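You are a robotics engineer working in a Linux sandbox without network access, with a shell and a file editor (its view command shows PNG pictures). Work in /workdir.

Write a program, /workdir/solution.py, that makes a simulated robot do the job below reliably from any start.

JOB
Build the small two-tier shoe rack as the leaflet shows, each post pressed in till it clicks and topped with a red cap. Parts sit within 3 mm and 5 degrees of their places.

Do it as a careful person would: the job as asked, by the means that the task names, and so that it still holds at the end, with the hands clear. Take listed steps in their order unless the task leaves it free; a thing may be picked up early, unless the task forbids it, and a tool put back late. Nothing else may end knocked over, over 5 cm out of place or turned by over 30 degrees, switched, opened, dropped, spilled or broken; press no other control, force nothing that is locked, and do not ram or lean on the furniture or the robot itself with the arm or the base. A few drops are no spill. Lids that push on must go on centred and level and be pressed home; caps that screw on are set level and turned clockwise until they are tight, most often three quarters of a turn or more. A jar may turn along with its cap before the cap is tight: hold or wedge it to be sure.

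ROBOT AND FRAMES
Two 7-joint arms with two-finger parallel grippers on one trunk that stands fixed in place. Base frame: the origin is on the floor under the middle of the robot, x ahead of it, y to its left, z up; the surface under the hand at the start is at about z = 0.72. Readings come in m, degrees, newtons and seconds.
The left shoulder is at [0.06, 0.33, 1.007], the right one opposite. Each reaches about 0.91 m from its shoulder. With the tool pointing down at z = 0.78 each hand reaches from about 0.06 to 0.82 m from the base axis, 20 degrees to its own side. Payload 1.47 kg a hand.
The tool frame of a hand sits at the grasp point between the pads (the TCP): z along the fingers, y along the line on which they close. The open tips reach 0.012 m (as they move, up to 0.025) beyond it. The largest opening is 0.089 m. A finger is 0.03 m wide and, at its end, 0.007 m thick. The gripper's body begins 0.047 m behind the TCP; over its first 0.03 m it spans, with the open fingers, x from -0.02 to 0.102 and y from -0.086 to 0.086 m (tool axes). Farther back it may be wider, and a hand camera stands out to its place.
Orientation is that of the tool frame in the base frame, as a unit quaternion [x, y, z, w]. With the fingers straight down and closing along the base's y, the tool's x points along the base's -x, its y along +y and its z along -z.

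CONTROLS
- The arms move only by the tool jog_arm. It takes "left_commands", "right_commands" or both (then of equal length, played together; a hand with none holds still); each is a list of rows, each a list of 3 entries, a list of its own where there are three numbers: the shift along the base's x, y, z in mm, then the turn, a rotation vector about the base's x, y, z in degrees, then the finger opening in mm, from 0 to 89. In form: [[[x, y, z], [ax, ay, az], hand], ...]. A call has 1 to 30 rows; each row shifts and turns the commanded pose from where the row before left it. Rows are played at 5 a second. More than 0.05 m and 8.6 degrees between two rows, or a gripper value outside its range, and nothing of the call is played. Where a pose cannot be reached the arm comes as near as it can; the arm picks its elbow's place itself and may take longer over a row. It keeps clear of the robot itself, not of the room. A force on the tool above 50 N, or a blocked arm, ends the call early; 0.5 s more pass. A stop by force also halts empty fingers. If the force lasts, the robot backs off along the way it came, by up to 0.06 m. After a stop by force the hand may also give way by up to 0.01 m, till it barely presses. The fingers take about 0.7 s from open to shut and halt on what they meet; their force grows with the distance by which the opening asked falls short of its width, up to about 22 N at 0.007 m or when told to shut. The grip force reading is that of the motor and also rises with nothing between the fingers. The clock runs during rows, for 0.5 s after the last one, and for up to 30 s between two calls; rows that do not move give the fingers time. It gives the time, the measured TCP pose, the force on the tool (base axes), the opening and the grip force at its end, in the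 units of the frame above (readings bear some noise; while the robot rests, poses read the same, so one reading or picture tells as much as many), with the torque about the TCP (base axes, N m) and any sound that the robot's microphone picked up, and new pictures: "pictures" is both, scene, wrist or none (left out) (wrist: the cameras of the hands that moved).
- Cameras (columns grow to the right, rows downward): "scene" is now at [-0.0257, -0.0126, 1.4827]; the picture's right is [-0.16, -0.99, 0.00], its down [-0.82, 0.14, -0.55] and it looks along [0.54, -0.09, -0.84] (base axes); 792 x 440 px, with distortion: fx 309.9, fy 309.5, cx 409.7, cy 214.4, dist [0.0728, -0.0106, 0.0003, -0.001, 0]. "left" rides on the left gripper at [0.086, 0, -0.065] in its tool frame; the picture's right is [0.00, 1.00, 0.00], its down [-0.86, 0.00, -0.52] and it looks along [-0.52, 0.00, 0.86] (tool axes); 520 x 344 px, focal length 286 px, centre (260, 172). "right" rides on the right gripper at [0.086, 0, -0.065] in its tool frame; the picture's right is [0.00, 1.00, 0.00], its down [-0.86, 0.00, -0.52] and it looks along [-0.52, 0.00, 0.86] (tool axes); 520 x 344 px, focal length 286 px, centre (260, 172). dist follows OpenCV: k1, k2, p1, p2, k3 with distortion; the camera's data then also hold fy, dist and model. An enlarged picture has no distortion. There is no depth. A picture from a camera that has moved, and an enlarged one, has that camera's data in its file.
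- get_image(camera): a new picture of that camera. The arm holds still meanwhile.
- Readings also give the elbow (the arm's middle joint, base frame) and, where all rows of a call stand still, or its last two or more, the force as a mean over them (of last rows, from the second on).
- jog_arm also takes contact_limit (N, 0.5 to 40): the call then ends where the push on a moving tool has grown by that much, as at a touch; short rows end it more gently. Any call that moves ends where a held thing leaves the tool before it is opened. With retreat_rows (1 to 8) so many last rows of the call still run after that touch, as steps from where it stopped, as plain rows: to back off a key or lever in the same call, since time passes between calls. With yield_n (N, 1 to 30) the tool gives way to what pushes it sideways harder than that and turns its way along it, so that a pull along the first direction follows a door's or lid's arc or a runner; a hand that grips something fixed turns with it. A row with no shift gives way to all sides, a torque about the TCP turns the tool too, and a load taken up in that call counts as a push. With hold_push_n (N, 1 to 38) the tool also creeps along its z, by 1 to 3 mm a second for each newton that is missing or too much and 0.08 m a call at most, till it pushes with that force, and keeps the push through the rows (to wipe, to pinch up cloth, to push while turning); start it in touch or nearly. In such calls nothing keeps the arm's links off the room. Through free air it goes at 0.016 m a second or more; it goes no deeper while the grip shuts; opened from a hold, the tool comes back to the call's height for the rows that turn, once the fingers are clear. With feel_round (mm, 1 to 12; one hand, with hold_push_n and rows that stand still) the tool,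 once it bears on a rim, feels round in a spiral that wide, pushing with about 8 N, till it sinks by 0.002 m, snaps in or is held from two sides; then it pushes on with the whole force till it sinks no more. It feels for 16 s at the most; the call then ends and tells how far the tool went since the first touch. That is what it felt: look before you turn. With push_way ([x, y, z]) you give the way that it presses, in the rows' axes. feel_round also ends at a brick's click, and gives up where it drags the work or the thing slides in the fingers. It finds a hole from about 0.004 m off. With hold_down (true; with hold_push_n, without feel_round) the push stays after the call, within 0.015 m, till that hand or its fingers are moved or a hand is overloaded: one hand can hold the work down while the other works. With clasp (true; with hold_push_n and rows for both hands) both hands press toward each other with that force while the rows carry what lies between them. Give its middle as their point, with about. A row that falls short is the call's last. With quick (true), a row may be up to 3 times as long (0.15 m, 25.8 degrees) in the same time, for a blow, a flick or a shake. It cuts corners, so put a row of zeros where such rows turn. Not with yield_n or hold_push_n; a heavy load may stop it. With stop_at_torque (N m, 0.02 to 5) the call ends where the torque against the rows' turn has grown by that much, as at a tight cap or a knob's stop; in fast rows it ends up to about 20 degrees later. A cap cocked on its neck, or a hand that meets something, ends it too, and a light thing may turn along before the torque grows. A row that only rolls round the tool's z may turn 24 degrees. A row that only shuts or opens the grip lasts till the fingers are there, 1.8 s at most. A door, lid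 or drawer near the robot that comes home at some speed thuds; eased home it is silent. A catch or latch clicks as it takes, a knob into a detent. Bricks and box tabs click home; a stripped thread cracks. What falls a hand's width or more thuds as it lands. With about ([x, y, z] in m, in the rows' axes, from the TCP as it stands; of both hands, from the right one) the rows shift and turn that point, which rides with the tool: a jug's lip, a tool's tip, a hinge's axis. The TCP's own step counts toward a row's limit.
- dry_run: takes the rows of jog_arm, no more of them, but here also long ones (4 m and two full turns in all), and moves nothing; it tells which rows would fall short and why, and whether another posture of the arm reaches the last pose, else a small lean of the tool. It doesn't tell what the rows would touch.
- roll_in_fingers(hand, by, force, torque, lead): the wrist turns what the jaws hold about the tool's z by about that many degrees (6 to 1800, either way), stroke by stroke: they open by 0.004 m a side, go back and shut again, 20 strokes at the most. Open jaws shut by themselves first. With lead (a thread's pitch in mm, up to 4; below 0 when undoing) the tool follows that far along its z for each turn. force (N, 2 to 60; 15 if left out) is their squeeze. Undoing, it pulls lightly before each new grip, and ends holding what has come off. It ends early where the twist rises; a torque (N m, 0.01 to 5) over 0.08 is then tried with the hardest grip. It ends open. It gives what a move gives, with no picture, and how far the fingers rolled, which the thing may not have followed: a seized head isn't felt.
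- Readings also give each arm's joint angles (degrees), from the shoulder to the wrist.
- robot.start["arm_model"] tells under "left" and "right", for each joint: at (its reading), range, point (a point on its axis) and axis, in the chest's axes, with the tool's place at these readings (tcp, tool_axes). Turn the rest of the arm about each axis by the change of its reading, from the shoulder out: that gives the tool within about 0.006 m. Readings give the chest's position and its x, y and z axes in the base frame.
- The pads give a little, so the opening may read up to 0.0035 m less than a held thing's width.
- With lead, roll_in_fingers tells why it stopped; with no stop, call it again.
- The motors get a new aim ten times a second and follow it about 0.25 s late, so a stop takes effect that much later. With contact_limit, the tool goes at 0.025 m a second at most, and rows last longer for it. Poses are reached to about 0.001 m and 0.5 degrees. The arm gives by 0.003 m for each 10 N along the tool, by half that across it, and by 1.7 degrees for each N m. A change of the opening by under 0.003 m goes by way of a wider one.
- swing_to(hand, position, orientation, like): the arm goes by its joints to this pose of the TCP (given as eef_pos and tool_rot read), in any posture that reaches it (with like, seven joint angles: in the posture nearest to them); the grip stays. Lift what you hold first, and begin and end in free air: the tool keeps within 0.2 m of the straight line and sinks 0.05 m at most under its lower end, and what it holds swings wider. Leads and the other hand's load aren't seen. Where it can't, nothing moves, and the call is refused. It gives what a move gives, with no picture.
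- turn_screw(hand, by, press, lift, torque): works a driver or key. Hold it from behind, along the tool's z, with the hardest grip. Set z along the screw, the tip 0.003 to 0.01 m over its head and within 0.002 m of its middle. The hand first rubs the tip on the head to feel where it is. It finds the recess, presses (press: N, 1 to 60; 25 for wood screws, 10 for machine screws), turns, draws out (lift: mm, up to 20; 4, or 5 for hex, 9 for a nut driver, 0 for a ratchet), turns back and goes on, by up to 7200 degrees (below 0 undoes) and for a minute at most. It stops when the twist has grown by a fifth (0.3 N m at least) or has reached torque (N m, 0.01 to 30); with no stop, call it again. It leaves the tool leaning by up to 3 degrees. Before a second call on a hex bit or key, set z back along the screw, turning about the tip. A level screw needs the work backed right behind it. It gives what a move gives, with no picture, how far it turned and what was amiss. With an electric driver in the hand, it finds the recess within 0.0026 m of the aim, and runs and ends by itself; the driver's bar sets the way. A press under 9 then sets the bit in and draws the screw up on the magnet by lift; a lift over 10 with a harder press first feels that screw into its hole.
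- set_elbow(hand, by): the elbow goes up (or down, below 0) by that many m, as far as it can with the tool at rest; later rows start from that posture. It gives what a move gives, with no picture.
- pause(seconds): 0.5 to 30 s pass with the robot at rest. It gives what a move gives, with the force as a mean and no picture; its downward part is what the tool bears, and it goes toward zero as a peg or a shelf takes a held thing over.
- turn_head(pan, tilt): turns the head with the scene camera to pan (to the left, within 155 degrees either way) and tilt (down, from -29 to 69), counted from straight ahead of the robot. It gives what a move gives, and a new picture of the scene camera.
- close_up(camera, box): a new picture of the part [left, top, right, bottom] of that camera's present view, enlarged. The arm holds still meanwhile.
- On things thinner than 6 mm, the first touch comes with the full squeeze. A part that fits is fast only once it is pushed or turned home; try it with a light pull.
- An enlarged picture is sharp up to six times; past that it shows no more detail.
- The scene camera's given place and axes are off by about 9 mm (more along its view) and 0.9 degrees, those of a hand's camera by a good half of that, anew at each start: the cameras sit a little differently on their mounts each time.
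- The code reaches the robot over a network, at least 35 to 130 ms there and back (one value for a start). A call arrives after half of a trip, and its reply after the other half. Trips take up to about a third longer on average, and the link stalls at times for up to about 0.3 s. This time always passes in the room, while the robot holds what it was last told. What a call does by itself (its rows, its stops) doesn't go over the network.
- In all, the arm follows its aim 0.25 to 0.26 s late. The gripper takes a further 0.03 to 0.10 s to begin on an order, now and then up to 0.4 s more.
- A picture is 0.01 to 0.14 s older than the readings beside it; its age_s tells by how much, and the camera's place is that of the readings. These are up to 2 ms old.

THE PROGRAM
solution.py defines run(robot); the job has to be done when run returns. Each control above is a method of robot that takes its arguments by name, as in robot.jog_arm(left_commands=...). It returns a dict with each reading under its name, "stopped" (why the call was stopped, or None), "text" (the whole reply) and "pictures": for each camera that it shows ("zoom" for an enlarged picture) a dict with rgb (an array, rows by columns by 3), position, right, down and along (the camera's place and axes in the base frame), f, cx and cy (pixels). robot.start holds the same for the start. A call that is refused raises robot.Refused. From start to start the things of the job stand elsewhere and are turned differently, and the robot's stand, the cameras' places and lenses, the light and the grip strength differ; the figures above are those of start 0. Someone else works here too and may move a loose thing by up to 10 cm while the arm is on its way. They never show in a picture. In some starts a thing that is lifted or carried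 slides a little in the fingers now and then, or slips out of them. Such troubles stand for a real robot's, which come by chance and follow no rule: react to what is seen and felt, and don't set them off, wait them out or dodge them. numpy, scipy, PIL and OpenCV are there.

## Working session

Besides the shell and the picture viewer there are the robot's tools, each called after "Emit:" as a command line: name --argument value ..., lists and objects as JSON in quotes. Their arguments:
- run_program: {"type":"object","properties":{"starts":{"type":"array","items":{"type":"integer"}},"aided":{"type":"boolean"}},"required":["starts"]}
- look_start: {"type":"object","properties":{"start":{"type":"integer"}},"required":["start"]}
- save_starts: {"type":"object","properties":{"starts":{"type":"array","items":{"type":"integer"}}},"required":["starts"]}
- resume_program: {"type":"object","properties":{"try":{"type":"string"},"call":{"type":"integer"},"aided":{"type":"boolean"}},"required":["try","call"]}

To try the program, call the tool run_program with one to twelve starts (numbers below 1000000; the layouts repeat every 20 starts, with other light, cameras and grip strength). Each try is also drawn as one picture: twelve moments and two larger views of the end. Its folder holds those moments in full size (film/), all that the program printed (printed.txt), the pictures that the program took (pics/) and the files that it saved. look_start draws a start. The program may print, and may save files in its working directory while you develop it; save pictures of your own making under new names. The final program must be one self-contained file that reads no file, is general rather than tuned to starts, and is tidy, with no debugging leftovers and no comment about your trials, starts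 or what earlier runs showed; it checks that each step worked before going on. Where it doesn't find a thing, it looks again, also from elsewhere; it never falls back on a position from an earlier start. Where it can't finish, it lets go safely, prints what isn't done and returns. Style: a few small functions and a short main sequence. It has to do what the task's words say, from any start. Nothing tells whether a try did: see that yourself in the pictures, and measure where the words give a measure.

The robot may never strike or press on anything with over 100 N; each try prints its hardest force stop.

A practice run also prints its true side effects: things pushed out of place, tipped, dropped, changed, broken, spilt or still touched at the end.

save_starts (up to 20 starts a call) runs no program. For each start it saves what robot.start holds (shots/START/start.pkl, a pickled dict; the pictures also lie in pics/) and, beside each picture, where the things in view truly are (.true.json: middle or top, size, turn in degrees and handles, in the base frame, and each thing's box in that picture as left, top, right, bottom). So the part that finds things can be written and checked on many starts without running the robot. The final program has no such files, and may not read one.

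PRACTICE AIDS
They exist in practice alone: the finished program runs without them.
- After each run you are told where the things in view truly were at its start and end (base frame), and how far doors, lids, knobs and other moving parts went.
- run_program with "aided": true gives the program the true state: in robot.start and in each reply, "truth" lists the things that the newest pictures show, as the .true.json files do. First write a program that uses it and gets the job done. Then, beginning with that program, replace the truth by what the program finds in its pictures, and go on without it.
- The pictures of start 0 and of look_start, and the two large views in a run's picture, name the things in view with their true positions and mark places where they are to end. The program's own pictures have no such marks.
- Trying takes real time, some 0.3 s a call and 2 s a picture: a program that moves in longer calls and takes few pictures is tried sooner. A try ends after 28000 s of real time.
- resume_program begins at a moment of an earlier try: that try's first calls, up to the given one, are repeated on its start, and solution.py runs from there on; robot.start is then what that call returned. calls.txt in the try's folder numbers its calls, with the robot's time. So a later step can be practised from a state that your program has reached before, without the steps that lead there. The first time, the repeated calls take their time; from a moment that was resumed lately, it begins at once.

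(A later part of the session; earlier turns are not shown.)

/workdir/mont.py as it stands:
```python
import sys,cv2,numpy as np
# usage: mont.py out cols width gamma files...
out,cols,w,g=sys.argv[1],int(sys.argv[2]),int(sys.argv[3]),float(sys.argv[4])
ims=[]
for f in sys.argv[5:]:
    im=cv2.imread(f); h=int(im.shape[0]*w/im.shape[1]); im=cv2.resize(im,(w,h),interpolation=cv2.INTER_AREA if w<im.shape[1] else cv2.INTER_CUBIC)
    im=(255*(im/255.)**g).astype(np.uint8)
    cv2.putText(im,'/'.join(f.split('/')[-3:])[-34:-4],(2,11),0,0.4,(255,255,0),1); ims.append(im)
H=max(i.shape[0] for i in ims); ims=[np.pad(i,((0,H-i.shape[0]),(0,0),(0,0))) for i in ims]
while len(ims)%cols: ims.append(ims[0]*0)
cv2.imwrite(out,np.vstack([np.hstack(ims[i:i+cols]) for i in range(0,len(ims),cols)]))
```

Emit:
run_program --starts '[40,41,43,46,48,49,52,57]' --aided true

```text
start 40: the program ran to its end; ended at 675 s after 349 calls; force stops 0; side effects: tier post4 on the floor; picture: runs/021_start40/film.png
truly, at the start (base frame, m): notched rail middle [0.382, -0.469, 0.742], turned 85.0 degrees; notched rail middle [0.514, -0.332, 0.742], turned 92.0 degrees; steel rod middle [0.44, 0.186, 0.747], turned 0.0 degrees; steel rod middle [0.44, 0.236, 0.747], turned 0.0 degrees; steel rod middle [0.44, 0.286, 0.747], turned 0.0 degrees; steel rod middle [0.44, 0.336, 0.747], turned 0.0 degrees; red end cap middle [0.275, -0.033, 0.742], turned -86.0 degrees; red end cap middle [0.304, 0.107, 0.742], turned -153.0 degrees; red end cap middle [0.314, -0.11, 0.742], turned -21.0 degrees; red end cap middle [0.298, -0.249, 0.742], turned -161.0 degrees; round post middle [0.34, -0.375, 0.813], turned -90.0 degrees; round post middle [0.41, -0.375, 0.813],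 turned -90.0 degrees; round post middle [0.48, -0.375, 0.813], turned -90.0 degrees; round post middle [0.55, -0.375, 0.813], turned -90.0 degrees; lower tier middle [0.47, -0.03, 0.752], turned -90.0 degrees; leaflet middle [0.735, -0.077, 0.853], turned -96.0 degrees
truly, at the end (base frame, m): notched rail middle [0.382, -0.469, 0.742], turned 85.0 degrees; notched rail middle [0.514, -0.332, 0.742], turned 92.0 degrees; steel rod middle [0.44, 0.186, 0.747], turned 0.0 degrees; steel rod middle [0.44, 0.236, 0.747], turned 0.0 degrees; steel rod middle [0.44, 0.286, 0.747], turned 0.0 degrees; steel rod middle [0.44, 0.336, 0.747], turned 0.0 degrees; red end cap middle [0.275, -0.033, 0.742], turned -86.0 degrees; red end cap middle [0.304, 0.107, 0.742], turned -153.0 degrees; red end cap middle [0.314, -0.11, 0.742], turned -21.0 degrees; red end cap middle [0.287, -0.26, 0.742], turned -145.0 degrees; round post middle [0.364, 0.11, 0.838], turned 17.0 degrees; round post middle [0.576, -0.169, 0.838], turned -89.0 degrees; round post middle [0.574, 0.111, 0.838], turned -43.0 degrees
Trying again: a post is not in the fingers.
Trying again: a post is not where it was.
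Trying again: the hand did not get where it should.
Trying again: a post is not where it was.
Trying again: a post is not where it was.
Trying again: no post was found that can be taken.
Trying again: no post was found that can be taken.
Trying again: a post is not where it was.
Trying again: a post is not where it was.
Stopped: a post is not where it was.
Not fitted: 1 post(s), 2 rail(s), 4 rod(s), 4 cap(s)

start 41: the program ran to its end; ended at 732 s after 387 calls; force stops 0; side effects: none; picture: runs/021_start41/film.png
truly, at the start (base frame, m): notched rail middle [0.396, -0.093, 0.742], turned 81.0 degrees; notched rail middle [0.46, -0.155, 0.742], turned 90.0 degrees; steel rod middle [0.44, 0.336, 0.747], turned 0.0 degrees; steel rod middle [0.44, 0.386, 0.747], turned 0.0 degrees; steel rod middle [0.44, 0.436, 0.747], turned 0.0 degrees; steel rod middle [0.44, 0.486, 0.747], turned 0.0 degrees; red end cap middle [0.292, 0.244, 0.742], turned 38.0 degrees; red end cap middle [0.29, 0.303, 0.742], turned -3.0 degrees; red end cap middle [0.291, 0.101, 0.742], turned 103.0 degrees; red end cap middle [0.387, -0.278, 0.742], turned 56.0 degrees; round post middle [0.34, -0.225, 0.813], turned -90.0 degrees; round post middle [0.41, -0.225, 0.813], turned -90.0 degrees; round post middle [0.48, -0.225, 0.813], turned -90.0 degrees; round post middle [0.55, -0.225, 0.813], turned -90.0 degrees; yellow duster middle [0.585, -0.448, 0.74], its own corners [[0.63, -0.352, 0.73], [0.6, -0.438, 0.72], [0.557, -0.54, 0.729], [0.576, -0.558, 0.747]], 19% lying open; lower tier middle [0.47, 0.12, 0.752], turned -90.0 degrees
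truly, at the end (base frame, m): notched rail middle [0.396, -0.093, 0.742], turned 81.0 degrees; notched rail middle [0.46, -0.155, 0.742], turned 90.0 degrees; steel rod middle [0.44, 0.336, 0.747], turned 0.0 degrees; steel rod middle [0.44, 0.386, 0.747], turned 0.0 degrees; steel rod middle [0.44, 0.436, 0.747], turned 0.0 degrees; steel rod middle [0.44, 0.486, 0.747], turned 0.0 degrees; red end cap middle [0.292, 0.244, 0.742], turned 38.0 degrees; red end cap middle [0.29, 0.303, 0.742], turned -3.0 degrees; red end cap middle [0.291, 0.101, 0.742], turned 103.0 degrees; red end cap middle [0.387, -0.278, 0.742], turned 56.0 degrees; round post middle [0.365, 0.26, 0.838], turned -89.0 degrees; round post middle [0.575, 0.26, 0.838], turned -89.0 degrees; round post middle [0.575, -0.02, 0.838], turned 30.0 degrees; round post middle [0.543, -0.08, 0.764], turned 10.0 degrees
Trying again: a post is not in the fingers.
Trying again: a post is not where it was.
Trying again: a post is not where it was.
Trying again: a post is not where it was.
Trying again: no post was found that can be taken.
Trying again: no post was found that can be taken.
Trying again: no post was found that can be taken.
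Trying again: a post is not where it was.
Trying again: a post is not where it was.
Stopped: no post was found that can be taken.
Not fitted: 1 post(s), 2 rail(s), 4 rod(s), 4 cap(s)

start 43: the program ran to its end; ended at 1200 s after 746 calls; force stops 0; side effects: none; picture: runs/021_start43/film.png
truly, at the start (base frame, m): notched rail middle [0.401, -0.404, 0.742], turned 84.0 degrees; notched rail middle [0.46, -0.255, 0.742], turned 90.0 degrees; steel rod middle [0.44, 0.236, 0.747], turned 0.0 degrees; steel rod middle [0.44, 0.286, 0.747], turned 0.0 degrees; steel rod middle [0.44, 0.336, 0.747], turned 0.0 degrees; steel rod middle [0.44, 0.386, 0.747], turned 0.0 degrees; red end cap middle [0.315, 0.157, 0.742], turned 41.0 degrees; red end cap middle [0.279, -0.252, 0.742], turned -88.0 degrees; red end cap middle [0.3, -0.107, 0.742], turned 93.0 degrees; red end cap middle [0.291, -0.187, 0.742], turned 141.0 degrees; round post middle [0.34, -0.325, 0.813], turned -90.0 degrees; round post middle [0.41, -0.325, 0.813], turned -90.0 degrees; round post middle [0.48, -0.325, 0.813], turned -90.0 degrees; round post middle [0.55, -0.325, 0.813], turned -90.0 degrees; lower tier middle [0.47, 0.02, 0.752], turned -90.0 degrees; shoe rack work board middle [0.44, 0.02, 0.734], turned -90.0 degrees
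truly, at the end (base frame, m): notched rail middle [0.462, -0.119, 0.894], turned 89.0 degrees; notched rail middle [0.467, 0.161, 0.894], turned -91.0 degrees; steel rod middle [0.399, 0.022, 0.898], turned -91.0 degrees; steel rod middle [0.531, 0.02, 0.898], turned -91.0 degrees; steel rod middle [0.487, 0.021, 0.898], turned -91.0 degrees; steel rod middle [0.443, 0.021, 0.897], turned -91.0 degrees; red end cap middle [0.362, 0.163, 0.917], turned -138.0 degrees; red end cap middle [0.568, -0.121, 0.917], turned -167.0 degrees; red end cap middle [0.357, -0.117, 0.917], turned -45.0 degrees; red end cap middle [0.572, 0.159, 0.917], turned -172.0 degrees; round post middle [0.362, 0.163, 0.838], turned -1.0 degrees; round post middle [0.567, -0.121, 0.838], turned -106.0 degrees; round post middle [0.572, 0.159, 0.838], turned -46.0 degrees; round post middle [0.357, -0.117, 0.838], turned 55.0 degrees
Trying again: a post is not in the fingers.
Trying again: a post would not go in.
Trying again: a rail is not in the fingers.
Trying again: a rod is not in the fingers.
Trying again: a cap is not in the fingers.
The shoe rack is built.

start 46: the program ran to its end; ended at 430 s after 238 calls; force stops 0; side effects: none; picture: runs/021_start46/film.png
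truly, at the start (base frame, m): notched rail middle [0.46, -0.24, 0.742], turned -90.0 degrees; notched rail middle [0.537, -0.47, 0.742], turned -96.0 degrees; steel rod middle [0.44, 0.186, 0.747], turned 0.0 degrees; steel rod middle [0.44, 0.236, 0.747], turned 0.0 degrees; steel rod middle [0.44, 0.286, 0.747], turned 0.0 degrees; steel rod middle [0.44, 0.336, 0.747], turned 0.0 degrees; red end cap middle [0.283, 0.061, 0.742], turned 178.0 degrees; red end cap middle [0.304, -0.283, 0.742], turned 41.0 degrees; red end cap middle [0.317, 0.144, 0.742], turned 143.0 degrees; red end cap middle [0.287, -0.185, 0.742], turned 57.0 degrees; round post middle [0.34, -0.375, 0.813], turned -90.0 degrees; round post middle [0.41, -0.375, 0.813], turned -90.0 degrees; round post middle [0.48, -0.375, 0.813], turned -90.0 degrees; round post middle [0.55, -0.375, 0.813], turned -90.0 degrees; lower tier middle [0.47, -0.03, 0.752], turned -90.0 degrees; shoe rack work board middle [0.44, -0.03, 0.734], turned -90.0 degrees
truly, at the end (base frame, m): notched rail middle [0.46, -0.239, 0.742], turned -90.0 degrees; notched rail middle [0.537, -0.47, 0.742], turned -96.0 degrees; steel rod middle [0.44, 0.186, 0.747], turned 0.0 degrees; steel rod middle [0.44, 0.236, 0.747], turned 0.0 degrees; steel rod middle [0.44, 0.286, 0.747], turned 0.0 degrees; steel rod middle [0.44, 0.336, 0.747], turned 0.0 degrees; red end cap middle [0.283, 0.061, 0.742], turned 178.0 degrees; red end cap middle [0.304, -0.283, 0.742], turned 41.0 degrees; red end cap middle [0.317, 0.144, 0.742], turned 143.0 degrees; red end cap middle [0.287, -0.185, 0.742], turned 57.0 degrees; round post middle [0.365, 0.11, 0.838], turned 30.0 degrees; round post middle [0.575, -0.17, 0.838],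 turned -60.0 degrees; round post middle [0.575, 0.11, 0.838], turned -45.0 degrees; round post middle [0.527, -0.263, 0.757], turned 135.0 degrees
Trying again: a post is not in the fingers.
Trying again: a post is not where it was.
Trying again: no post was found that can be taken.
Trying again: a post is not where it was.
Trying again: a post is not where it was.
Trying again: no post was found that can be taken.
Trying again: no post was found that can be taken.
Trying again: no post was found that can be taken.
Trying again: no post was found that can be taken.
Stopped: no post was found that can be taken.
Not fitted: 1 post(s), 2 rail(s), 4 rod(s), 4 cap(s)

start 48: the program ran to its end; ended at 1598 s after 812 calls; force stops 0; side effects: none; picture: runs/021_start48/film.png
truly, at the start (base frame, m): notched rail middle [0.41, -0.14, 0.742], turned -90.0 degrees; notched rail middle [0.41, -0.205, 0.742], turned 90.0 degrees; steel rod middle [0.39, 0.286, 0.747], turned 0.0 degrees; steel rod middle [0.39, 0.336, 0.747], turned 0.0 degrees; steel rod middle [0.39, 0.386, 0.747], turned 0.0 degrees; steel rod middle [0.39, 0.436, 0.747], turned 0.0 degrees; red end cap middle [0.227, 0.155, 0.742], turned -1.0 degrees; red end cap middle [0.252, 0.061, 0.742], turned 152.0 degrees; red end cap middle [0.251, 0.006, 0.742], turned -5.0 degrees; red end cap middle [0.298, -0.319, 0.742], turned 162.0 degrees; round post middle [0.29, -0.275, 0.813], turned -90.0 degrees; round post middle [0.36, -0.275, 0.813], turned -90.0 degrees; round post middle [0.43, -0.275, 0.813], turned -90.0 degrees; round post middle [0.5, -0.275, 0.813], turned -90.0 degrees; lower tier middle [0.42, 0.07, 0.752], turned -90.0 degrees; shoe rack work board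 middle [0.39, 0.07, 0.734], turned -90.0 degrees
truly, at the end (base frame, m): notched rail middle [0.41, -0.14, 0.742], turned -90.0 degrees; notched rail middle [0.41, -0.205, 0.742], turned 90.0 degrees; steel rod middle [0.39, 0.286, 0.747], turned 0.0 degrees; steel rod middle [0.39, 0.336, 0.747], turned 0.0 degrees; steel rod middle [0.39, 0.386, 0.747], turned 0.0 degrees; steel rod middle [0.39, 0.436, 0.747], turned 0.0 degrees; red end cap middle [0.227, 0.155, 0.742], turned -1.0 degrees; red end cap middle [0.252, 0.061, 0.742], turned 152.0 degrees; red end cap middle [0.255, 0.02, 0.742], turned 45.0 degrees; red end cap middle [0.299, -0.319, 0.742], turned 162.0 degrees; round post middle [0.311, 0.221, 0.838], turned 9.0 degrees; round post middle [0.242, -0.114, 0.743], turned 0.0 degrees; round post middle [0.52, 0.197, 0.838], turned -51.0 degrees; round post middle [0.488, -0.081, 0.838], turned -30.0 degrees; yellow duster middle [0.535, -0.498, 0.74], its own corners [[0.58, -0.402, 0.73], [0.55, -0.488, 0.72], [0.507, -0.59, 0.729], [0.526, -0.608, 0.747]], 19% lying open
Trying again: a post is not in the fingers.
Trying again: a post is not where it was.
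Trying again: a post has moved.
Trying again: a post would not go in.
Trying again: a post would not go in.
Trying again: a post would not go in.
Trying again: a post would not go in.
Trying again: a post would not go in.
Trying again: a post would not go in.
Stopped: the post cannot be brought to its place as it is held.
Not fitted: 1 post(s), 2 rail(s), 4 rod(s), 4 cap(s)

start 49: the program ran to its end; ended at 996 s after 639 calls; force stops 0; side effects: none; picture: runs/021_start49/film.png
truly, at the start (base frame, m): notched rail middle [0.736, -0.228, 0.742], turned 92.0 degrees; notched rail middle [0.733, -0.28, 0.742], turned 87.0 degrees; steel rod middle [0.59, 0.236, 0.747], turned 0.0 degrees; steel rod middle [0.59, 0.286, 0.747], turned 0.0 degrees; steel rod middle [0.59, 0.336, 0.747], turned 0.0 degrees; steel rod middle [0.59, 0.386, 0.747], turned 0.0 degrees; red end cap middle [0.445, -0.153, 0.742], turned -52.0 degrees; red end cap middle [0.459, -0.066, 0.742], turned 162.0 degrees; red end cap middle [0.453, 0.099, 0.742], turned 89.0 degrees; red end cap middle [0.436, 0.197, 0.742], turned 155.0 degrees; round post middle [0.49, -0.325, 0.813], turned -90.0 degrees; round post middle [0.56, -0.325, 0.813], turned -90.0 degrees; round post middle [0.63, -0.325, 0.813], turned -90.0 degrees; round post middle [0.7, -0.325, 0.813], turned -90.0 degrees; lower tier middle [0.62, 0.02, 0.752], turned -90.0 degrees; shoe rack work board middle [0.59, 0.02, 0.734], turned -90.0 degrees
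truly, at the end (base frame, m): notched rail middle [0.62, -0.119, 0.894], turned 90.0 degrees; notched rail middle [0.62, 0.16, 0.894], turned -90.0 degrees; steel rod middle [0.554, 0.021, 0.898], turned -90.0 degrees; steel rod middle [0.686, 0.02, 0.898], turned -90.0 degrees; steel rod middle [0.642, 0.021, 0.897], turned -90.0 degrees; steel rod middle [0.598, 0.02, 0.898], turned -90.0 degrees; red end cap middle [0.725, -0.119, 0.917], turned -133.0 degrees; red end cap middle [0.516, -0.12, 0.917], turned 115.0 degrees; red end cap middle [0.515, 0.16, 0.917], turned -106.0 degrees; red end cap middle [0.725, 0.161, 0.917], turned 140.0 degrees; round post middle [0.724, 0.161, 0.838], turned -75.0 degrees; round post middle [0.514, 0.16, 0.838], turned -120.0 degrees; round post middle [0.515, -0.12, 0.838], turned -60.0 degrees; round post middle [0.725, -0.119, 0.838], turned -74.0 degrees
Trying again: a post is not in the fingers.
Trying again: a rail is not in the fingers.
Trying again: a rod is not in the fingers.
Trying again: a cap is not in the fingers.
Trying again: a cap has moved.
The shoe rack is built.

start 52: the program ran to its end; ended at 915 s after 612 calls; force stops 0; side effects: none; picture: runs/021_start52/film.png
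truly, at the start (base frame, m): notched rail middle [0.41, -0.19, 0.742], turned -90.0 degrees; notched rail middle [0.41, -0.255, 0.742], turned 90.0 degrees; steel rod middle [0.39, 0.236, 0.747], turned 0.0 degrees; steel rod middle [0.39, 0.286, 0.747], turned 0.0 degrees; steel rod middle [0.39, 0.336, 0.747], turned 0.0 degrees; steel rod middle [0.39, 0.386, 0.747], turned 0.0 degrees; red end cap middle [0.242, -0.125, 0.742], turned 27.0 degrees; red end cap middle [0.237, 0.025, 0.742], turned -14.0 degrees; red end cap middle [0.227, -0.209, 0.742], turned 111.0 degrees; red end cap middle [0.224, -0.022, 0.742], turned -10.0 degrees; round post middle [0.29, -0.325, 0.813], turned -90.0 degrees; round post middle [0.36, -0.325, 0.813], turned -90.0 degrees; round post middle [0.43, -0.325, 0.813], turned -90.0 degrees; round post middle [0.5, -0.325, 0.813], turned -90.0 degrees; leaflet middle [0.697, -0.031, 0.853], turned -97.0 degrees; lower tier middle [0.42, 0.02, 0.752], turned -90.0 degrees
truly, at the end (base frame, m): notched rail middle [0.417, 0.162, 0.894], turned -91.0 degrees; notched rail middle [0.412, -0.118, 0.894], turned 89.0 degrees; steel rod middle [0.348, 0.023, 0.898], turned -91.0 degrees; steel rod middle [0.48, 0.02, 0.897], turned -91.0 degrees; steel rod middle [0.393, 0.022, 0.898], turned -91.0 degrees; steel rod middle [0.437, 0.021, 0.898], turned -91.0 degrees; red end cap middle [0.307, -0.116, 0.917], turned -45.0 degrees; red end cap middle [0.523, 0.16, 0.917], turned 60.0 degrees; red end cap middle [0.517, -0.12, 0.917], turned 95.0 degrees; red end cap middle [0.313, 0.164, 0.917], turned 63.0 degrees; round post middle [0.313, 0.164, 0.838], turned -1.0 degrees; round post middle [0.307, -0.116, 0.838], turned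 -96.0 degrees; round post middle [0.523, 0.16, 0.838], turned -46.0 degrees; round post middle [0.517, -0.12, 0.838], turned -91.0 degrees; yellow duster middle [0.535, -0.548, 0.74], its own corners [[0.58, -0.452, 0.73], [0.55, -0.538, 0.72], [0.507, -0.64, 0.729], [0.526, -0.658, 0.747]], 19% lying open
Trying again: a post is not in the fingers.
Trying again: a rail is not in the fingers.
Trying again: a rod is not in the fingers.
Trying again: a cap is not in the fingers.
The shoe rack is built.

start 57: the program ran to its end; ended at 984 s after 475 calls; force stops 0; side effects: none; picture: runs/021_start57/film.png
truly, at the start (base frame, m): notched rail middle [0.51, -0.19, 0.742], turned -90.0 degrees; notched rail middle [0.633, -0.259, 0.742], turned 83.0 degrees; steel rod middle [0.49, 0.236, 0.747], turned 0.0 degrees; steel rod middle [0.49, 0.286, 0.747], turned 0.0 degrees; steel rod middle [0.49, 0.336, 0.747], turned 0.0 degrees; steel rod middle [0.49, 0.386, 0.747], turned 0.0 degrees; red end cap middle [0.363, -0.134, 0.742], turned 41.0 degrees; red end cap middle [0.356, -0.039, 0.742], turned 145.0 degrees; red end cap middle [0.369, 0.098, 0.742], turned 15.0 degrees; red end cap middle [0.336, -0.223, 0.742], turned -79.0 degrees; round post middle [0.39, -0.325, 0.813], turned -90.0 degrees; round post middle [0.46, -0.325, 0.813], turned -90.0 degrees; round post middle [0.53, -0.325, 0.813], turned -90.0 degrees; round post middle [0.6, -0.325, 0.813], turned -90.0 degrees; lower tier middle [0.52, 0.02, 0.752], turned -90.0 degrees; yellow duster middle [0.635, -0.548, 0.74], its own corners [[0.68, -0.452, 0.73], [0.65, -0.538, 0.72], [0.607, -0.639, 0.729], [0.626, -0.658, 0.747]], 19% lying open
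truly, at the end (base frame, m): notched rail middle [0.521, 0.159, 0.894], turned -90.0 degrees; notched rail middle [0.519, -0.121, 0.894], turned 90.0 degrees; steel rod middle [0.498, 0.02, 0.898], turned -90.0 degrees; steel rod middle [0.586, 0.019, 0.898], turned -90.0 degrees; steel rod middle [0.541, 0.019, 0.897], turned -90.0 degrees; steel rod middle [0.526, 0.18, 0.737], turned 0.0 degrees; red end cap middle [0.348, -0.126, 0.742], turned 44.0 degrees; red end cap middle [0.356, -0.039, 0.742], turned 145.0 degrees; red end cap middle [0.369, 0.098, 0.742], turned 15.0 degrees; red end cap middle [0.329, -0.222, 0.742], turned -83.0 degrees; round post middle [0.414, -0.12, 0.838], turned 27.0 degrees; round post middle [0.625, 0.159, 0.838], turned 29.0 degrees; round post middle [0.415, 0.16, 0.838], turned -52.0 degrees; round post middle [0.624, -0.121, 0.838], turned -90.0 degrees
Trying again: a post is not in the fingers.
Trying again: a rail is not in the fingers.
Trying again: a rod is not in the fingers.
Trying again: a rod is not in the fingers.
Trying again: no rod was found that can be taken.
Trying again: no rod was found that can be taken.
Trying again: no rod was found that can be taken.
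Trying again: no rod was found that can be taken.
Trying again: no rod was found that can be taken.
Trying again: no rod was found that can be taken.
Trying again: no rod was found that can be taken.
Trying again: no rod was found that can be taken.
Stopped: no rod was found that can be taken.
Not fitted: 1 rod(s), 4 cap(s)
```

```bash
cd /workdir; for s in 41 46 40; do ./lg.sh 021_start$s 0 0 32 | grep -v 'review'; done
```

```text
== runs/021_start41
 89 154 follow 0.68 err[0.3,-0.5,-0.3]
 96 162 touch 925.5 7
139 226 DROP post 3 0.3 [86.5,-273.1,237.8]
139 226 SETBACK a post is not in the fingers
142 229 true [72.4,-200.7,33.0]y11t91
157 262 survey left +post[391,425] missing [0,0,0,0]
196 329 SETBACK a post is not where it was
196 329 post 3 left 6.37 [391,425,742] az-0.8 el-1 yaw359 tilt36 look 0.06 err[26.3,165.4,-95.6]
201 340 set conf 0.18 err[-177.8,59.4,74.4] t91 rack [-1.1,0.4]
204 345 set conf 0.21 err[-177.9,59.8,74.0] t91 rack [-1.3,0.9]
207 350 follow 0.73 err[-1.4,0.5,0.3]
207 350 set conf 0.38 err[-177.9,59.6,74.0] t91 rack [-1.5,0.7]
226 394 survey left +post[386,333] missing [0,0,0,0]
230 402 SETBACK a post is not where it was
230 402 post 3 left 1.02 [386,333,732] az-1.2 el-1 yaw179 tilt-0 via [343,119,742] az-89.6 el0 look 0.36 err[20.6,73.3,-106.3]
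236 412 set conf 0.19 err[-177.2,59.7,73.9] t91 rack [-0.6,0.8]
239 416 set conf 0.21 err[-177.4,59.6,73.7] t91 rack [-0.9,0.8]
242 421 set conf 0.34 err[-177.8,59.4,73.6] t91 rack [-1.3,0.4]
261 464 survey left +post[411,326] missing [0,0,0,0]
265 471 SETBACK a post is not where it was
265 471 post 3 left 2.49 [411,326,742] az0.5 el-1 yaw180 tilt-0 via [343,119,742] az-89.6 el0 look 0.14 err[46.4,66.3,-95.8]
271 481 set conf 0.14 err[-177.1,59.8,73.6] t91 rack [-0.6,0.9]
274 486 set conf 0.22 err[-177.8,59.6,73.6] t91 rack [-1.3,0.7]
277 490 set conf 0.07 err[-177.6,59.6,73.7] t91 rack [-1.2,0.8]
285 510 survey right +post[441,-174] missing [0,0,0,0]
285 510 SETBACK no post was found that can be taken
290 520 set conf 0.18 err[-176.9,59.9,73.7] t91 rack [-0.4,0.9]
== runs/021_start46
119 194 ! jog_arm heard: thud
120 195 DROP post 3 0.3 [87.6,-282.0,239.9]
120 195 SETBACK a post is not in the fingers
124 200 true [57.3,-232.7,26.5]y135t77
131 214 survey right +post[414,-65] missing [0,0,0,0]
168 265 SETBACK a post is not where it was
168 265 post 3 right 2.29 [414,-65,742] az89.5 el-1 yaw269 tilt-0 via [343,-30,742] az-89.9 el-0 look 0.10 err[49.5,-175.3,-96.1]
175 283 survey right +post[448,-393] missing [0,0,0,0]
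175 283 SETBACK no post was found that can be taken
178 289 survey scene -post[452,-387] missing [1,0,0,0]
187 308 survey right +post[503,-81] missing [0,0,0,0]
192 328 SETBACK a post is not where it was
192 328 post 3 left 4.34 [503,-81,731] az90.7 el-0 yaw91 tilt44 look 0.20 err[-72.2,88.7,-106.8]
204 355 survey right +post[548,-52] missing [0,0,0,0]
208 366 SETBACK a post is not where it was
208 366 post 3 right 3.33 [548,-52,731] az89.4 el-1 yaw89 tilt-0 via [343,-30,742] az-89.9 el-0 look 0.00 err[-27.2,118.4,-106.8]
215 383 survey right +post[407,-398] missing [0,0,0,0]
215 383 SETBACK no post was found that can be taken
218 388 survey scene -post[406,-406] missing [1,0,0,0]
221 396 survey right +post[477,-398] missing [0,0,0,0]
221 396 SETBACK no post was found that can be taken
224 401 survey scene -post[477,-402] missing [1,0,0,0]
231 417 survey right +post[458,-189] missing [0,0,0,0]
231 417 SETBACK no post was found that can be taken
== runs/021_start40
 89 142 follow 0.60 err[-1.5,1.0,0.2]
104 159 follow 0.61 err[0.7,-0.3,-0.1]
118 180 DROP post 3 0.15 [83.8,-308.6,238.2]
118 180 SETBACK a post is not in the fingers
121 183 true [82.5,-249.7,24.0]y47t102
130 204 survey right +post[546,-72] missing [0,0,0,0]
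167 254 SETBACK a post is not where it was
167 254 post 3 right 2.75 [546,-72,742] az90.0 el0 yaw90 tilt-0 via [431,-240,743] az-179.5 el0 look 0.04 err[-29.6,97.0,-95.6]
175 271 survey right +post[551,-290] missing [0,0,0,0]
179 278 PICK post 3 right 1.90 [553,-280,756] az90.7 el-12 yaw91 tilt-0 via [431,-240,743] az-179.5 el0 look 0.93 err[0.6,-1.6,1.2] t102
191 300 ! jog_arm heard: thud
192 302 ! jog_arm heard: thud | stopped in row 3 (right hand): the held thing left the tool; the commanded pose is now the measured one
192 302 short right [0.3,1.5,171.9] 0.4 J[-1,-10,13,129,5,73,10]
195 304 SETBACK the hand did not get where it should
197 310 SETBACK a post is not in the fingers
200 313 survey scene +cap[289,-262] -cap[298,-252] missing [1,0,0,0]
209 333 survey right +post[547,-75] missing [0,0,0,0]
213 343 SETBACK a post is not where it was
213 343 post 3 right 2.83 [547,-75,757] az90.6 el-1 yaw91 tilt-0 via [414,-240,743] az-179.5 el0 look 0.03 err[-28.7,93.7,-81.5]
237 396 survey left +post[438,240] missing [0,0,0,0]
243 419 SETBACK a post is not where it was
243 419 post 3 left 5.46 [438,240,732] az0.4 el0 yaw0 tilt44 look 0.27 err[73.6,129.9,-106.1]
250 432 survey right +post[405,-390] missing [0,0,0,0]
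250 432 SETBACK no post was found that can be taken
253 436 survey scene -post[410,-387] missing [1,0,0,0]
```

```bash
cd /workdir; ls runs/021_start41 | grep survey | head -20 | tr '\n' ' '; python3 mont.py m.jpg 3 530 0.8 runs/021_start41/v/143_zoom.jpg runs/021_start46/v/124_zoom.jpg runs/021_start40/v/122_zoom.jpg runs/021_start41/dbg_157_survey0.jpg runs/021_start46/dbg_131_survey0.jpg runs/021_start46/dbg_175_survey0.jpg  runs/021_start40/dbg_175_survey0.jpg runs/021_start40/dbg_179_look0.jpg runs/021_start40/dbg_179_look1.jpg
```

```text
dbg_037_survey0.jpg dbg_038_survey0.jpg dbg_142_survey0.jpg dbg_143_survey0.jpg dbg_145_survey0.jpg dbg_147_survey0.jpg dbg_149_survey0.jpg dbg_151_survey0.jpg dbg_155_survey0.jpg dbg_157_survey0.jpg dbg_211_survey0.jpg dbg_212_survey0.jpg dbg_214_survey0.jpg dbg_216_survey0.jpg dbg_218_survey0.jpg dbg_220_survey0.jpg dbg_224_survey0.jpg dbg_226_survey0.jpg dbg_246_survey0.jpg dbg_247_survey0.jpg 
```

View /workdir/m.jpg

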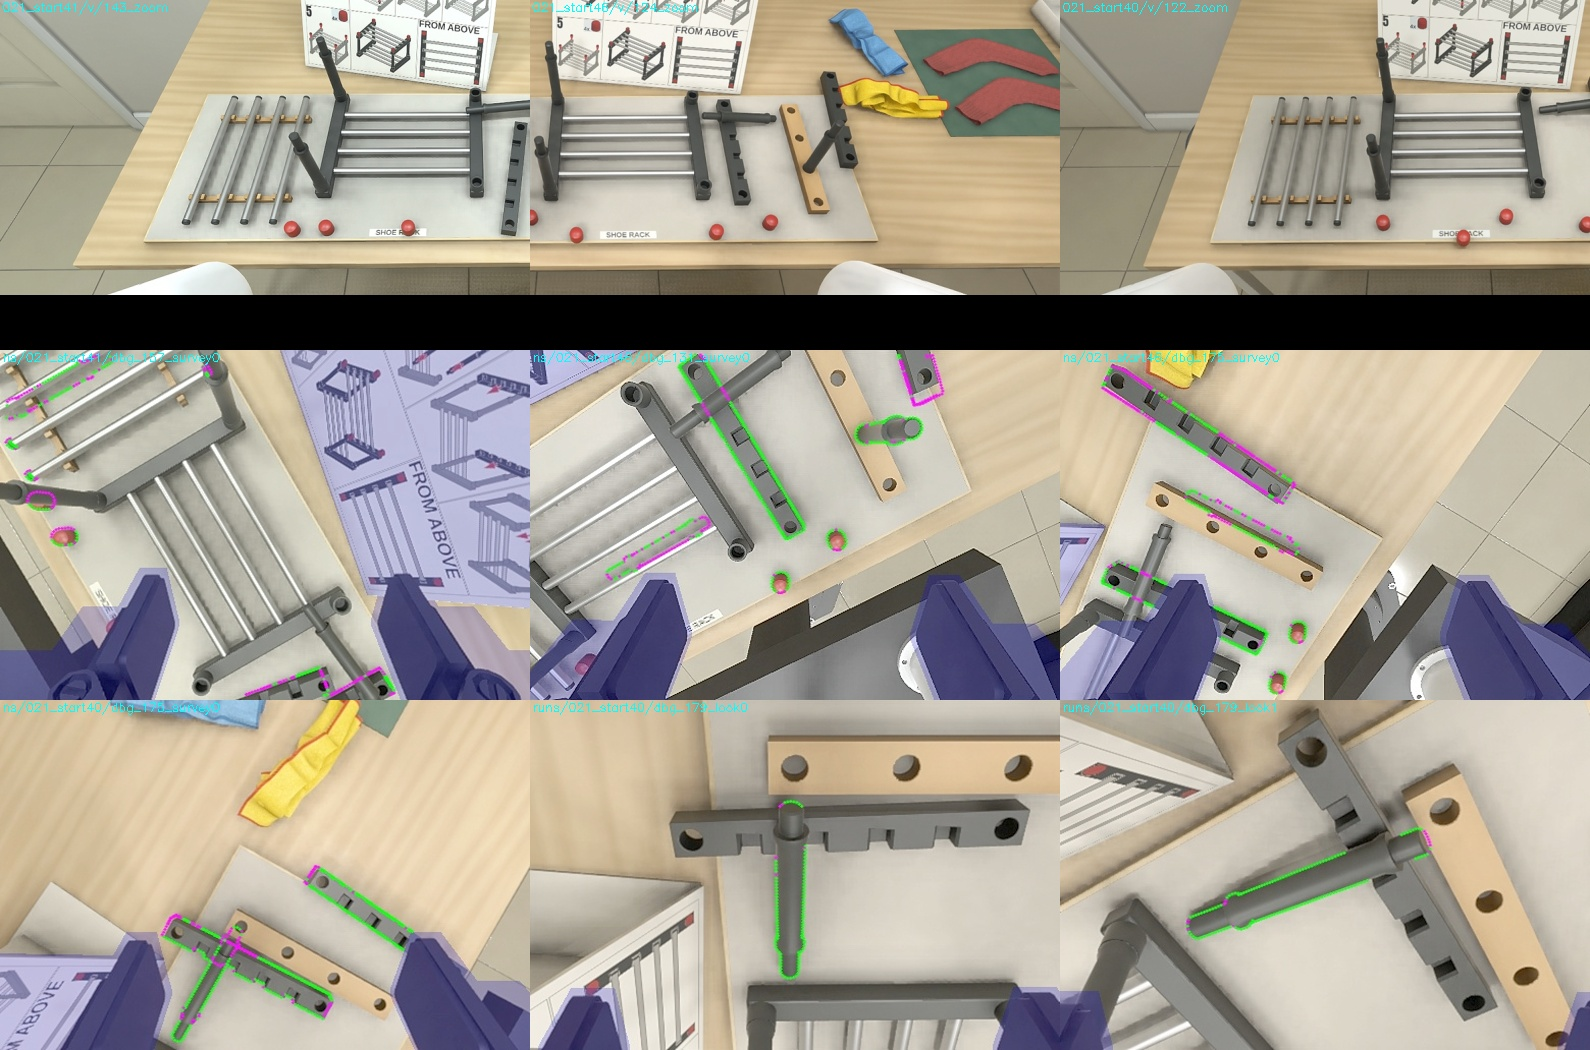

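```bash
cd /workdir; python3 - <<'F'
import glob,re
for f in sorted(glob.glob('runs/0[012][0-9]_*/log.txt')):
    kind=None; out=[]; k=0
    for l in open(f):
        m=re.search(r'PICK (\w+)',l)
        if m: kind=m.group(1); k+=1
        m=re.search(r'slid \[([^]]*)\] (-?[0-9.]+)',l)
        if m:
            v=[float(x) for x in m.group(1).split(',')]
            if max(map(abs,v))>3 or abs(float(m.group(2)))>3: out.append(f'{k}:{kind}{v}{m.group(2)}')
        if 'left the tool' in l or ('not in the fingers' in l and '021' not in f): out.append(f'{k}:{kind} OUT')
    if out: print(f[5:-8],' '.join(out).replace(', ',','))
F
ls -d runs/0*_start* | wc -l
```

```text
008_start0 0:None OUT 0:None OUT
010_start0 11:cap[-2.5,-0.3,-8.7]-0.3 14:cap[-2.0,-0.4,-10.8]-1.2 20:cap[-1.5,0.1,-13.6]2.0
010_start1 6:rail[-1.7,-1.0,-3.6]-0.9 7:rail[-37.6,-0.5,-3.7]-1.5 7:rail[-13.5,-1.1,-1.1]-0.4 8:rail OUT 11:rail[-3.5,-0.7,-3.1]-2.2 12:rail[-3.6,-0.3,-1.9]-3.4 12:rail[2.2,-0.0,-3.5]-1.1 12:rail[-1.5,0.3,-1.4]-3.4 13:rail[-0.3,-0.2,-6.6]0.1 13:rail[-1.5,-0.2,-4.6]-1.5
010_start5 6:rail[-0.4,0.8,3.7]-3.5 7:rail OUT 7:rail OUT 8:rail[-2.7,-0.6,4.0]-7.1 8:rail[-0.9,0.3,0.4]-4.5 13:cap[-0.8,1.1,-9.3]-2.1 14:cap[0.1,0.3,-11.7]0.9 15:cap[1.0,0.2,-8.8]0.2 16:cap[4.0,2.1,29.2]2.2 19:cap[-5.1,0.4,-11.6]-6.9
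011_start18 14:cap[0.1,-0.5,-0.4]-11.3
011_start5 5:rail OUT 5:rail OUT 7:rail OUT 7:rail OUT 16:cap[-0.8,-0.1,0.0]-7.7
011_start9 8:rod[-0.0,-0.1,-5.7]1.0 8:rod OUT
015_start3 15:cap[-0.0,-0.5,-1.4]-9.5
015_start4 15:cap[-0.1,-0.2,-0.6]-12.7
016_start11 14:cap[0.3,-0.2,-0.6]-6.7
016_start12 6:rail OUT 6:rail OUT 9:rod[-0.1,0.2,4.7]0.4 14:cap OUT
016_start14 13:cap[-0.6,0.1,-4.3]-0.2 14:cap[0.4,0.2,-0.7]-9.8
016_start15 3:post[-3.5,0.1,1.0]1.2 14:cap[-0.9,-0.0,0.2]-11.7
016_start17 14:cap[1.1,-0.4,-1.6]-13.2
016_start6 14:cap[1.2,-0.5,-1.2]-10.0
018_start20 6:rail[-1.0,0.5,-6.0]-0.7
018_start25 12:cap[0.3,-0.4,-3.5]-0.0 14:cap[0.1,-0.1,-0.2]-7.0
021_start40 5:post OUT
021_start43 6:post[-13.4,0.4,-12.4]0.1 21:cap[1.2,-0.6,0.1]-12.4
021_start48 9:post[-11.9,-0.5,-9.1]-0.2 10:post[-11.8,-0.8,-13.1]0.2 12:post[-12.0,-0.1,-11.8]-0.2 13:post[-6.8,-0.5,-9.9]-0.0
021_start57 12:rod OUT
60
```

```bash
cd /workdir; for s in 43 49 52 57; do ./lg.sh 021_start$s 0 0 200 | grep -v 'review\|follow\|set conf' | cut -c1-130 | head -42; done
```

```text
== runs/021_start43
119 185 ! jog_arm heard: thud
120 186 DROP post 2 1.0 [79.2,-342.7,238.1]
120 186 SETBACK a post is not in the fingers
123 190 survey scene +post[621,-364] -rod[699,-544] missing [0,0,1,0]
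123 190 true [159.0,-390.0,11.8]y-132t101
124 190 survey scene +rod[440,287] missing [0,0,0,0]
159 245 PICK post 3 right 2.06 [624,-367,743] az151.4 el11 yaw151 tilt-0 via [308,20,742] az-89.8 el-0 look 0.68 err[-4.5,3.3,-0.1
176 276 touch 758.7 3
183 286 PICK post 3 right 2.62 [309,25,743] az-88.3 el0 yaw272 tilt44 look 0.69 err[0.5,-0.3,-0.4] t90
199 315 held 0.65 0.86 slid [-13.4,0.4,-12.4] 0.1 err[0.1,0.1,17.7] t179 yaw75 tilt-46
205 323 touch 906.9 7
215 336 held 0.64 0.85 slid [-0.5,0.4,0.1] -0.6 err[0.4,0.3,18.6] t179 yaw75 tilt-46
221 345 touch 906.6 7
232 375 held 0.67 0.85 slid [-1.6,-0.2,0.4] -0.9 err[-0.3,-0.4,18.2] t179 yaw75 tilt-45
238 383 touch 905.2 7
249 413 held 0.70 0.81 slid [-2.0,0.8,-1.2] -1.7 err[-0.2,-1.1,18.2] t178 yaw90 tilt-44
255 421 touch 904.2 7
262 449 SETBACK a post would not go in
269 469 touch 760.3 3
277 484 survey scene +post[308,42] -post[308,24] missing [0,0,0,0]
282 494 PICK post 3 left 1.01 [308,43,743] az91.6 el-0 yaw92 tilt-12 via [308,20,742] az-89.8 el-0 look 0.96 err[-0.4,-0.1,0.5] t9
299 527 touch 759.4 3
337 591 set True [-1.0,0.0,0.1] F[-0.6,1.0,8.8] conf 0.98 err[-0.0,-0.2,-0.1] rack [-5.3,0.5]
357 622 DROP rail 1 1.0 [-5.6,-276.0,70.2]
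358 623 SETBACK a rail is not in the fingers
361 626 survey scene +rail[461,-257]0 missing [0,0,0,0]
394 676 set True [-0.4,1.2,-0.7] F[-1.5,-1.1,6.9] conf 0.89 err[-0.5,0.1,0.3] y-91 rack [-5.6,0.7]
426 722 set True [1.5,0.5,-1.3] F[-3.5,-4.1,6.8] conf 0.76 err[-0.0,0.5,0.8] y89 rack [-6.2,1.0]
462 770 set True [-0.4,0.5,-0.6] F[-0.1,1.3,3.9] conf 0.80 err[0.2,0.0,0.7] y-91 rack [-5.8,0.4]
494 815 set True [0.5,0.6,0.7] F[-1.0,0.2,4.6] conf 0.78 err[0.5,-0.0,0.8] y-91 rack [-5.6,0.8]
509 839 DROP rod 1 1.0 [-24.4,364.9,48.6]
510 841 SETBACK a rod is not in the fingers
513 844 true [-23.5,365.0,15.5]y0t11
514 844 survey scene +rod[439,387] missing [0,0,0,0]
546 894 set True [0.6,-1.1,0.1] F[-3.0,2.7,3.9] conf 0.81 err[-0.2,0.9,0.8] y-91 rack [-5.4,0.2]
578 937 set True [0.1,0.0,-0.9] F[-0.9,0.6,4.0] conf 0.80 err[-0.1,0.5,-0.3] y-91 rack [-5.3,0.4]
608 985 touch 943.9 8
611 991 pressed on 9.6 {}
618 998 set True [0.5,-0.3,0.5] F[-3.0,-0.3,9.6] conf 0.82 err[-0.3,0.0,-0.4] rack [-5.4,0.2]
636 1033 ! jog_arm heard: thud
637 1034 DROP cap 3 0.3 [-164.1,-160.5,239.0]
== runs/021_start49
 56 117 DROP post 2 0.6 [-136.7,-332.9,202.5]
 56 117 SETBACK a post is not in the fingers
 60 124 survey scene +post[490,-325] missing [0,0,0,0]
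200 334 PICK rail 0 right 1.86 [733,-280,741] az-2.8 el-0 yaw177 tilt-0 via [580,-190,744] az0.1 el-0 look 0.82 err[-0.4,-0.1,-0.5
217 365 touch 757.7 3
237 409 ! jog_arm heard: thud
238 410 DROP rail 2 1.0 [-34.5,-208.6,243.4]
238 410 SETBACK a rail is not in the fingers
243 420 survey scene +rail[580,-183]0 missing [0,0,0,0]
331 553 DROP rod 2 0.6 [-29.7,265.7,143.9]
331 553 SETBACK a rod is not in the fingers
335 558 true [-31.1,265.9,16.2]y0t11
336 558 survey scene +rod[587,286] missing [0,0,0,0]
368 605 set True [0.8,-0.1,-0.2] F[-1.5,0.1,5.6] conf 0.62 err[0.5,-0.2,-1.1] y-90 rack [-0.2,0.3]
400 650 set True [0.5,-0.2,-0.1] F[-1.3,0.9,5.0] conf 0.57 err[-0.4,-0.4,-1.0] y-90 rack [-0.1,0.3]
547 865 ! jog_arm heard: thud
548 866 DROP cap 2 1.0 [-175.5,-175.7,242.2]
548 866 SETBACK a cap is not in the fingers
552 872 survey scene +cap[442,-153] missing [0,0,0,0]
597 936 SETBACK a cap has moved
602 946 survey scene +cap[448,-116] -cap[458,-66] missing [0,0,0,0]
628 981 touch 945.1 8
629 983 pressed on 10.8 {}
639 995 END real 950 cpu 85
== runs/021_start52
153 233 DROP post 2 1.0 [-60.2,-344.3,238.5]
153 233 SETBACK a post is not in the fingers
156 237 survey scene +post[362,-325] missing [0,0,0,0]
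180 273 touch 908.5 8
204 309 ! jog_arm heard: thud
205 310 DROP rail 2 1.0 [-10.0,-211.2,238.9]
205 310 SETBACK a rail is not in the fingers
209 314 survey scene +rail[409,-188]-179 missing [0,0,0,0]
262 384 held 0.98 0.74 slid [1.6,-0.9,1.6] -1.0 err[1.1,0.9,-2.6] y91 yaw180 tilt-0
327 476 ! jog_arm heard: thud
328 476 DROP rod 2 1.0 [-29.9,315.2,238.8]
328 476 SETBACK a rod is not in the fingers
331 479 true [-30.8,315.9,16.2]y0t11
332 479 survey scene +rod[387,336] missing [0,0,0,0]
495 717 set True [0.0,-0.2,0.0] F[-3.9,3.8,10.8] conf 0.64 err[0.4,0.8,-0.4] rack [0.7,0.6]
546 812 DROP cap 1 1.0 [-177.1,-147.3,50.9]
547 814 SETBACK a cap is not in the fingers
550 820 survey scene +cap[243,-126] missing [0,0,0,0]
575 866 touch 944.8 8
576 868 pressed on 4.4 {}
578 871 pressed False [0.9,-1.2,2.9] F[-3.8,7.2,19.2]
579 873 short left [-0.4,1.4,-11.1] 0.5 J[103,8,-40,113,-7,57,67]
590 884 touch 937.8 9
592 888 pressed False [0.5,-1.2,3.9] F[-3.1,6.9,18.7]
593 889 short left [0.1,1.3,-10.4] 0.5 J[102,6,-38,114,-9,56,68]
601 898 touch 936.7 9
603 902 pressed on 5.1 {}
609 907 set True [-0.3,-0.9,-0.6] F[-3.2,6.2,17.5] conf 0.69 err[0.1,-0.1,-0.4] rack [-5.9,2.2]
612 914 END real 1017 cpu 88
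== runs/021_start57
 55 117 DROP post 3 0.15 [-118.1,-299.3,241.5]
 55 117 SETBACK a post is not in the fingers
 58 123 survey scene +cap[349,-126] +post[353,-211] -cap[370,-132] missing [0,0,0,0]
 58 123 true [-168.5,-231.3,12.4]y-10t90
156 267 PICK post 3 right 2.74 [353,-212,742] az80.3 el0 yaw260 tilt12 via [410,-260,742] az-0.0 el0 look 0.97 err[-0.1,-0.5,-1.0]
173 298 touch 759.4 3
263 435 ! jog_arm heard: thud
264 436 DROP rail 2 0.6 [113.0,-278.5,166.8]
264 436 SETBACK a rail is not in the fingers
268 441 survey scene +rail[636,-257]-7 missing [0,0,0,0]
288 469 held 0.93 0.88 slid [1.1,-0.8,0.9] -0.3 err[1.4,0.3,-1.8] y90 yaw180 tilt-1
381 606 ! jog_arm heard: thud | stopped in row 8 (left hand): the held thing left the tool; the commanded pose is now the measured
381 606 short left [-3.4,186.1,-4.9] 46.4 J[5,-9,13,127,-4,55,-24]
381 606 SETBACK a rod is not in the fingers
384 609 true [-36.9,286.0,22.0]y-19t39
385 609 survey scene +rod[488,310] missing [0,0,0,0]
400 640 DROP rod 3 0.3 [-33.0,200.9,242.2]
400 640 SETBACK a rod is not in the fingers
404 644 true [6.1,160.1,6.0]y0t101
420 692 survey left +rod[595,31] missing [0,0,0,0]
449 735 SETBACK no rod was found that can be taken
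454 772 SETBACK no rod was found that can be taken
457 772 SETBACK no rod was found that can be taken
460 772 SETBACK no rod was found that can be taken
463 772 SETBACK no rod was found that can be taken
466 772 SETBACK no rod was found that can be taken
469 772 SETBACK no rod was found that can be taken
472 772 SETBACK no rod was found that can be taken
475 772 SETBACK no rod was found that can be taken
475 772 END real 1217 cpu 392
```

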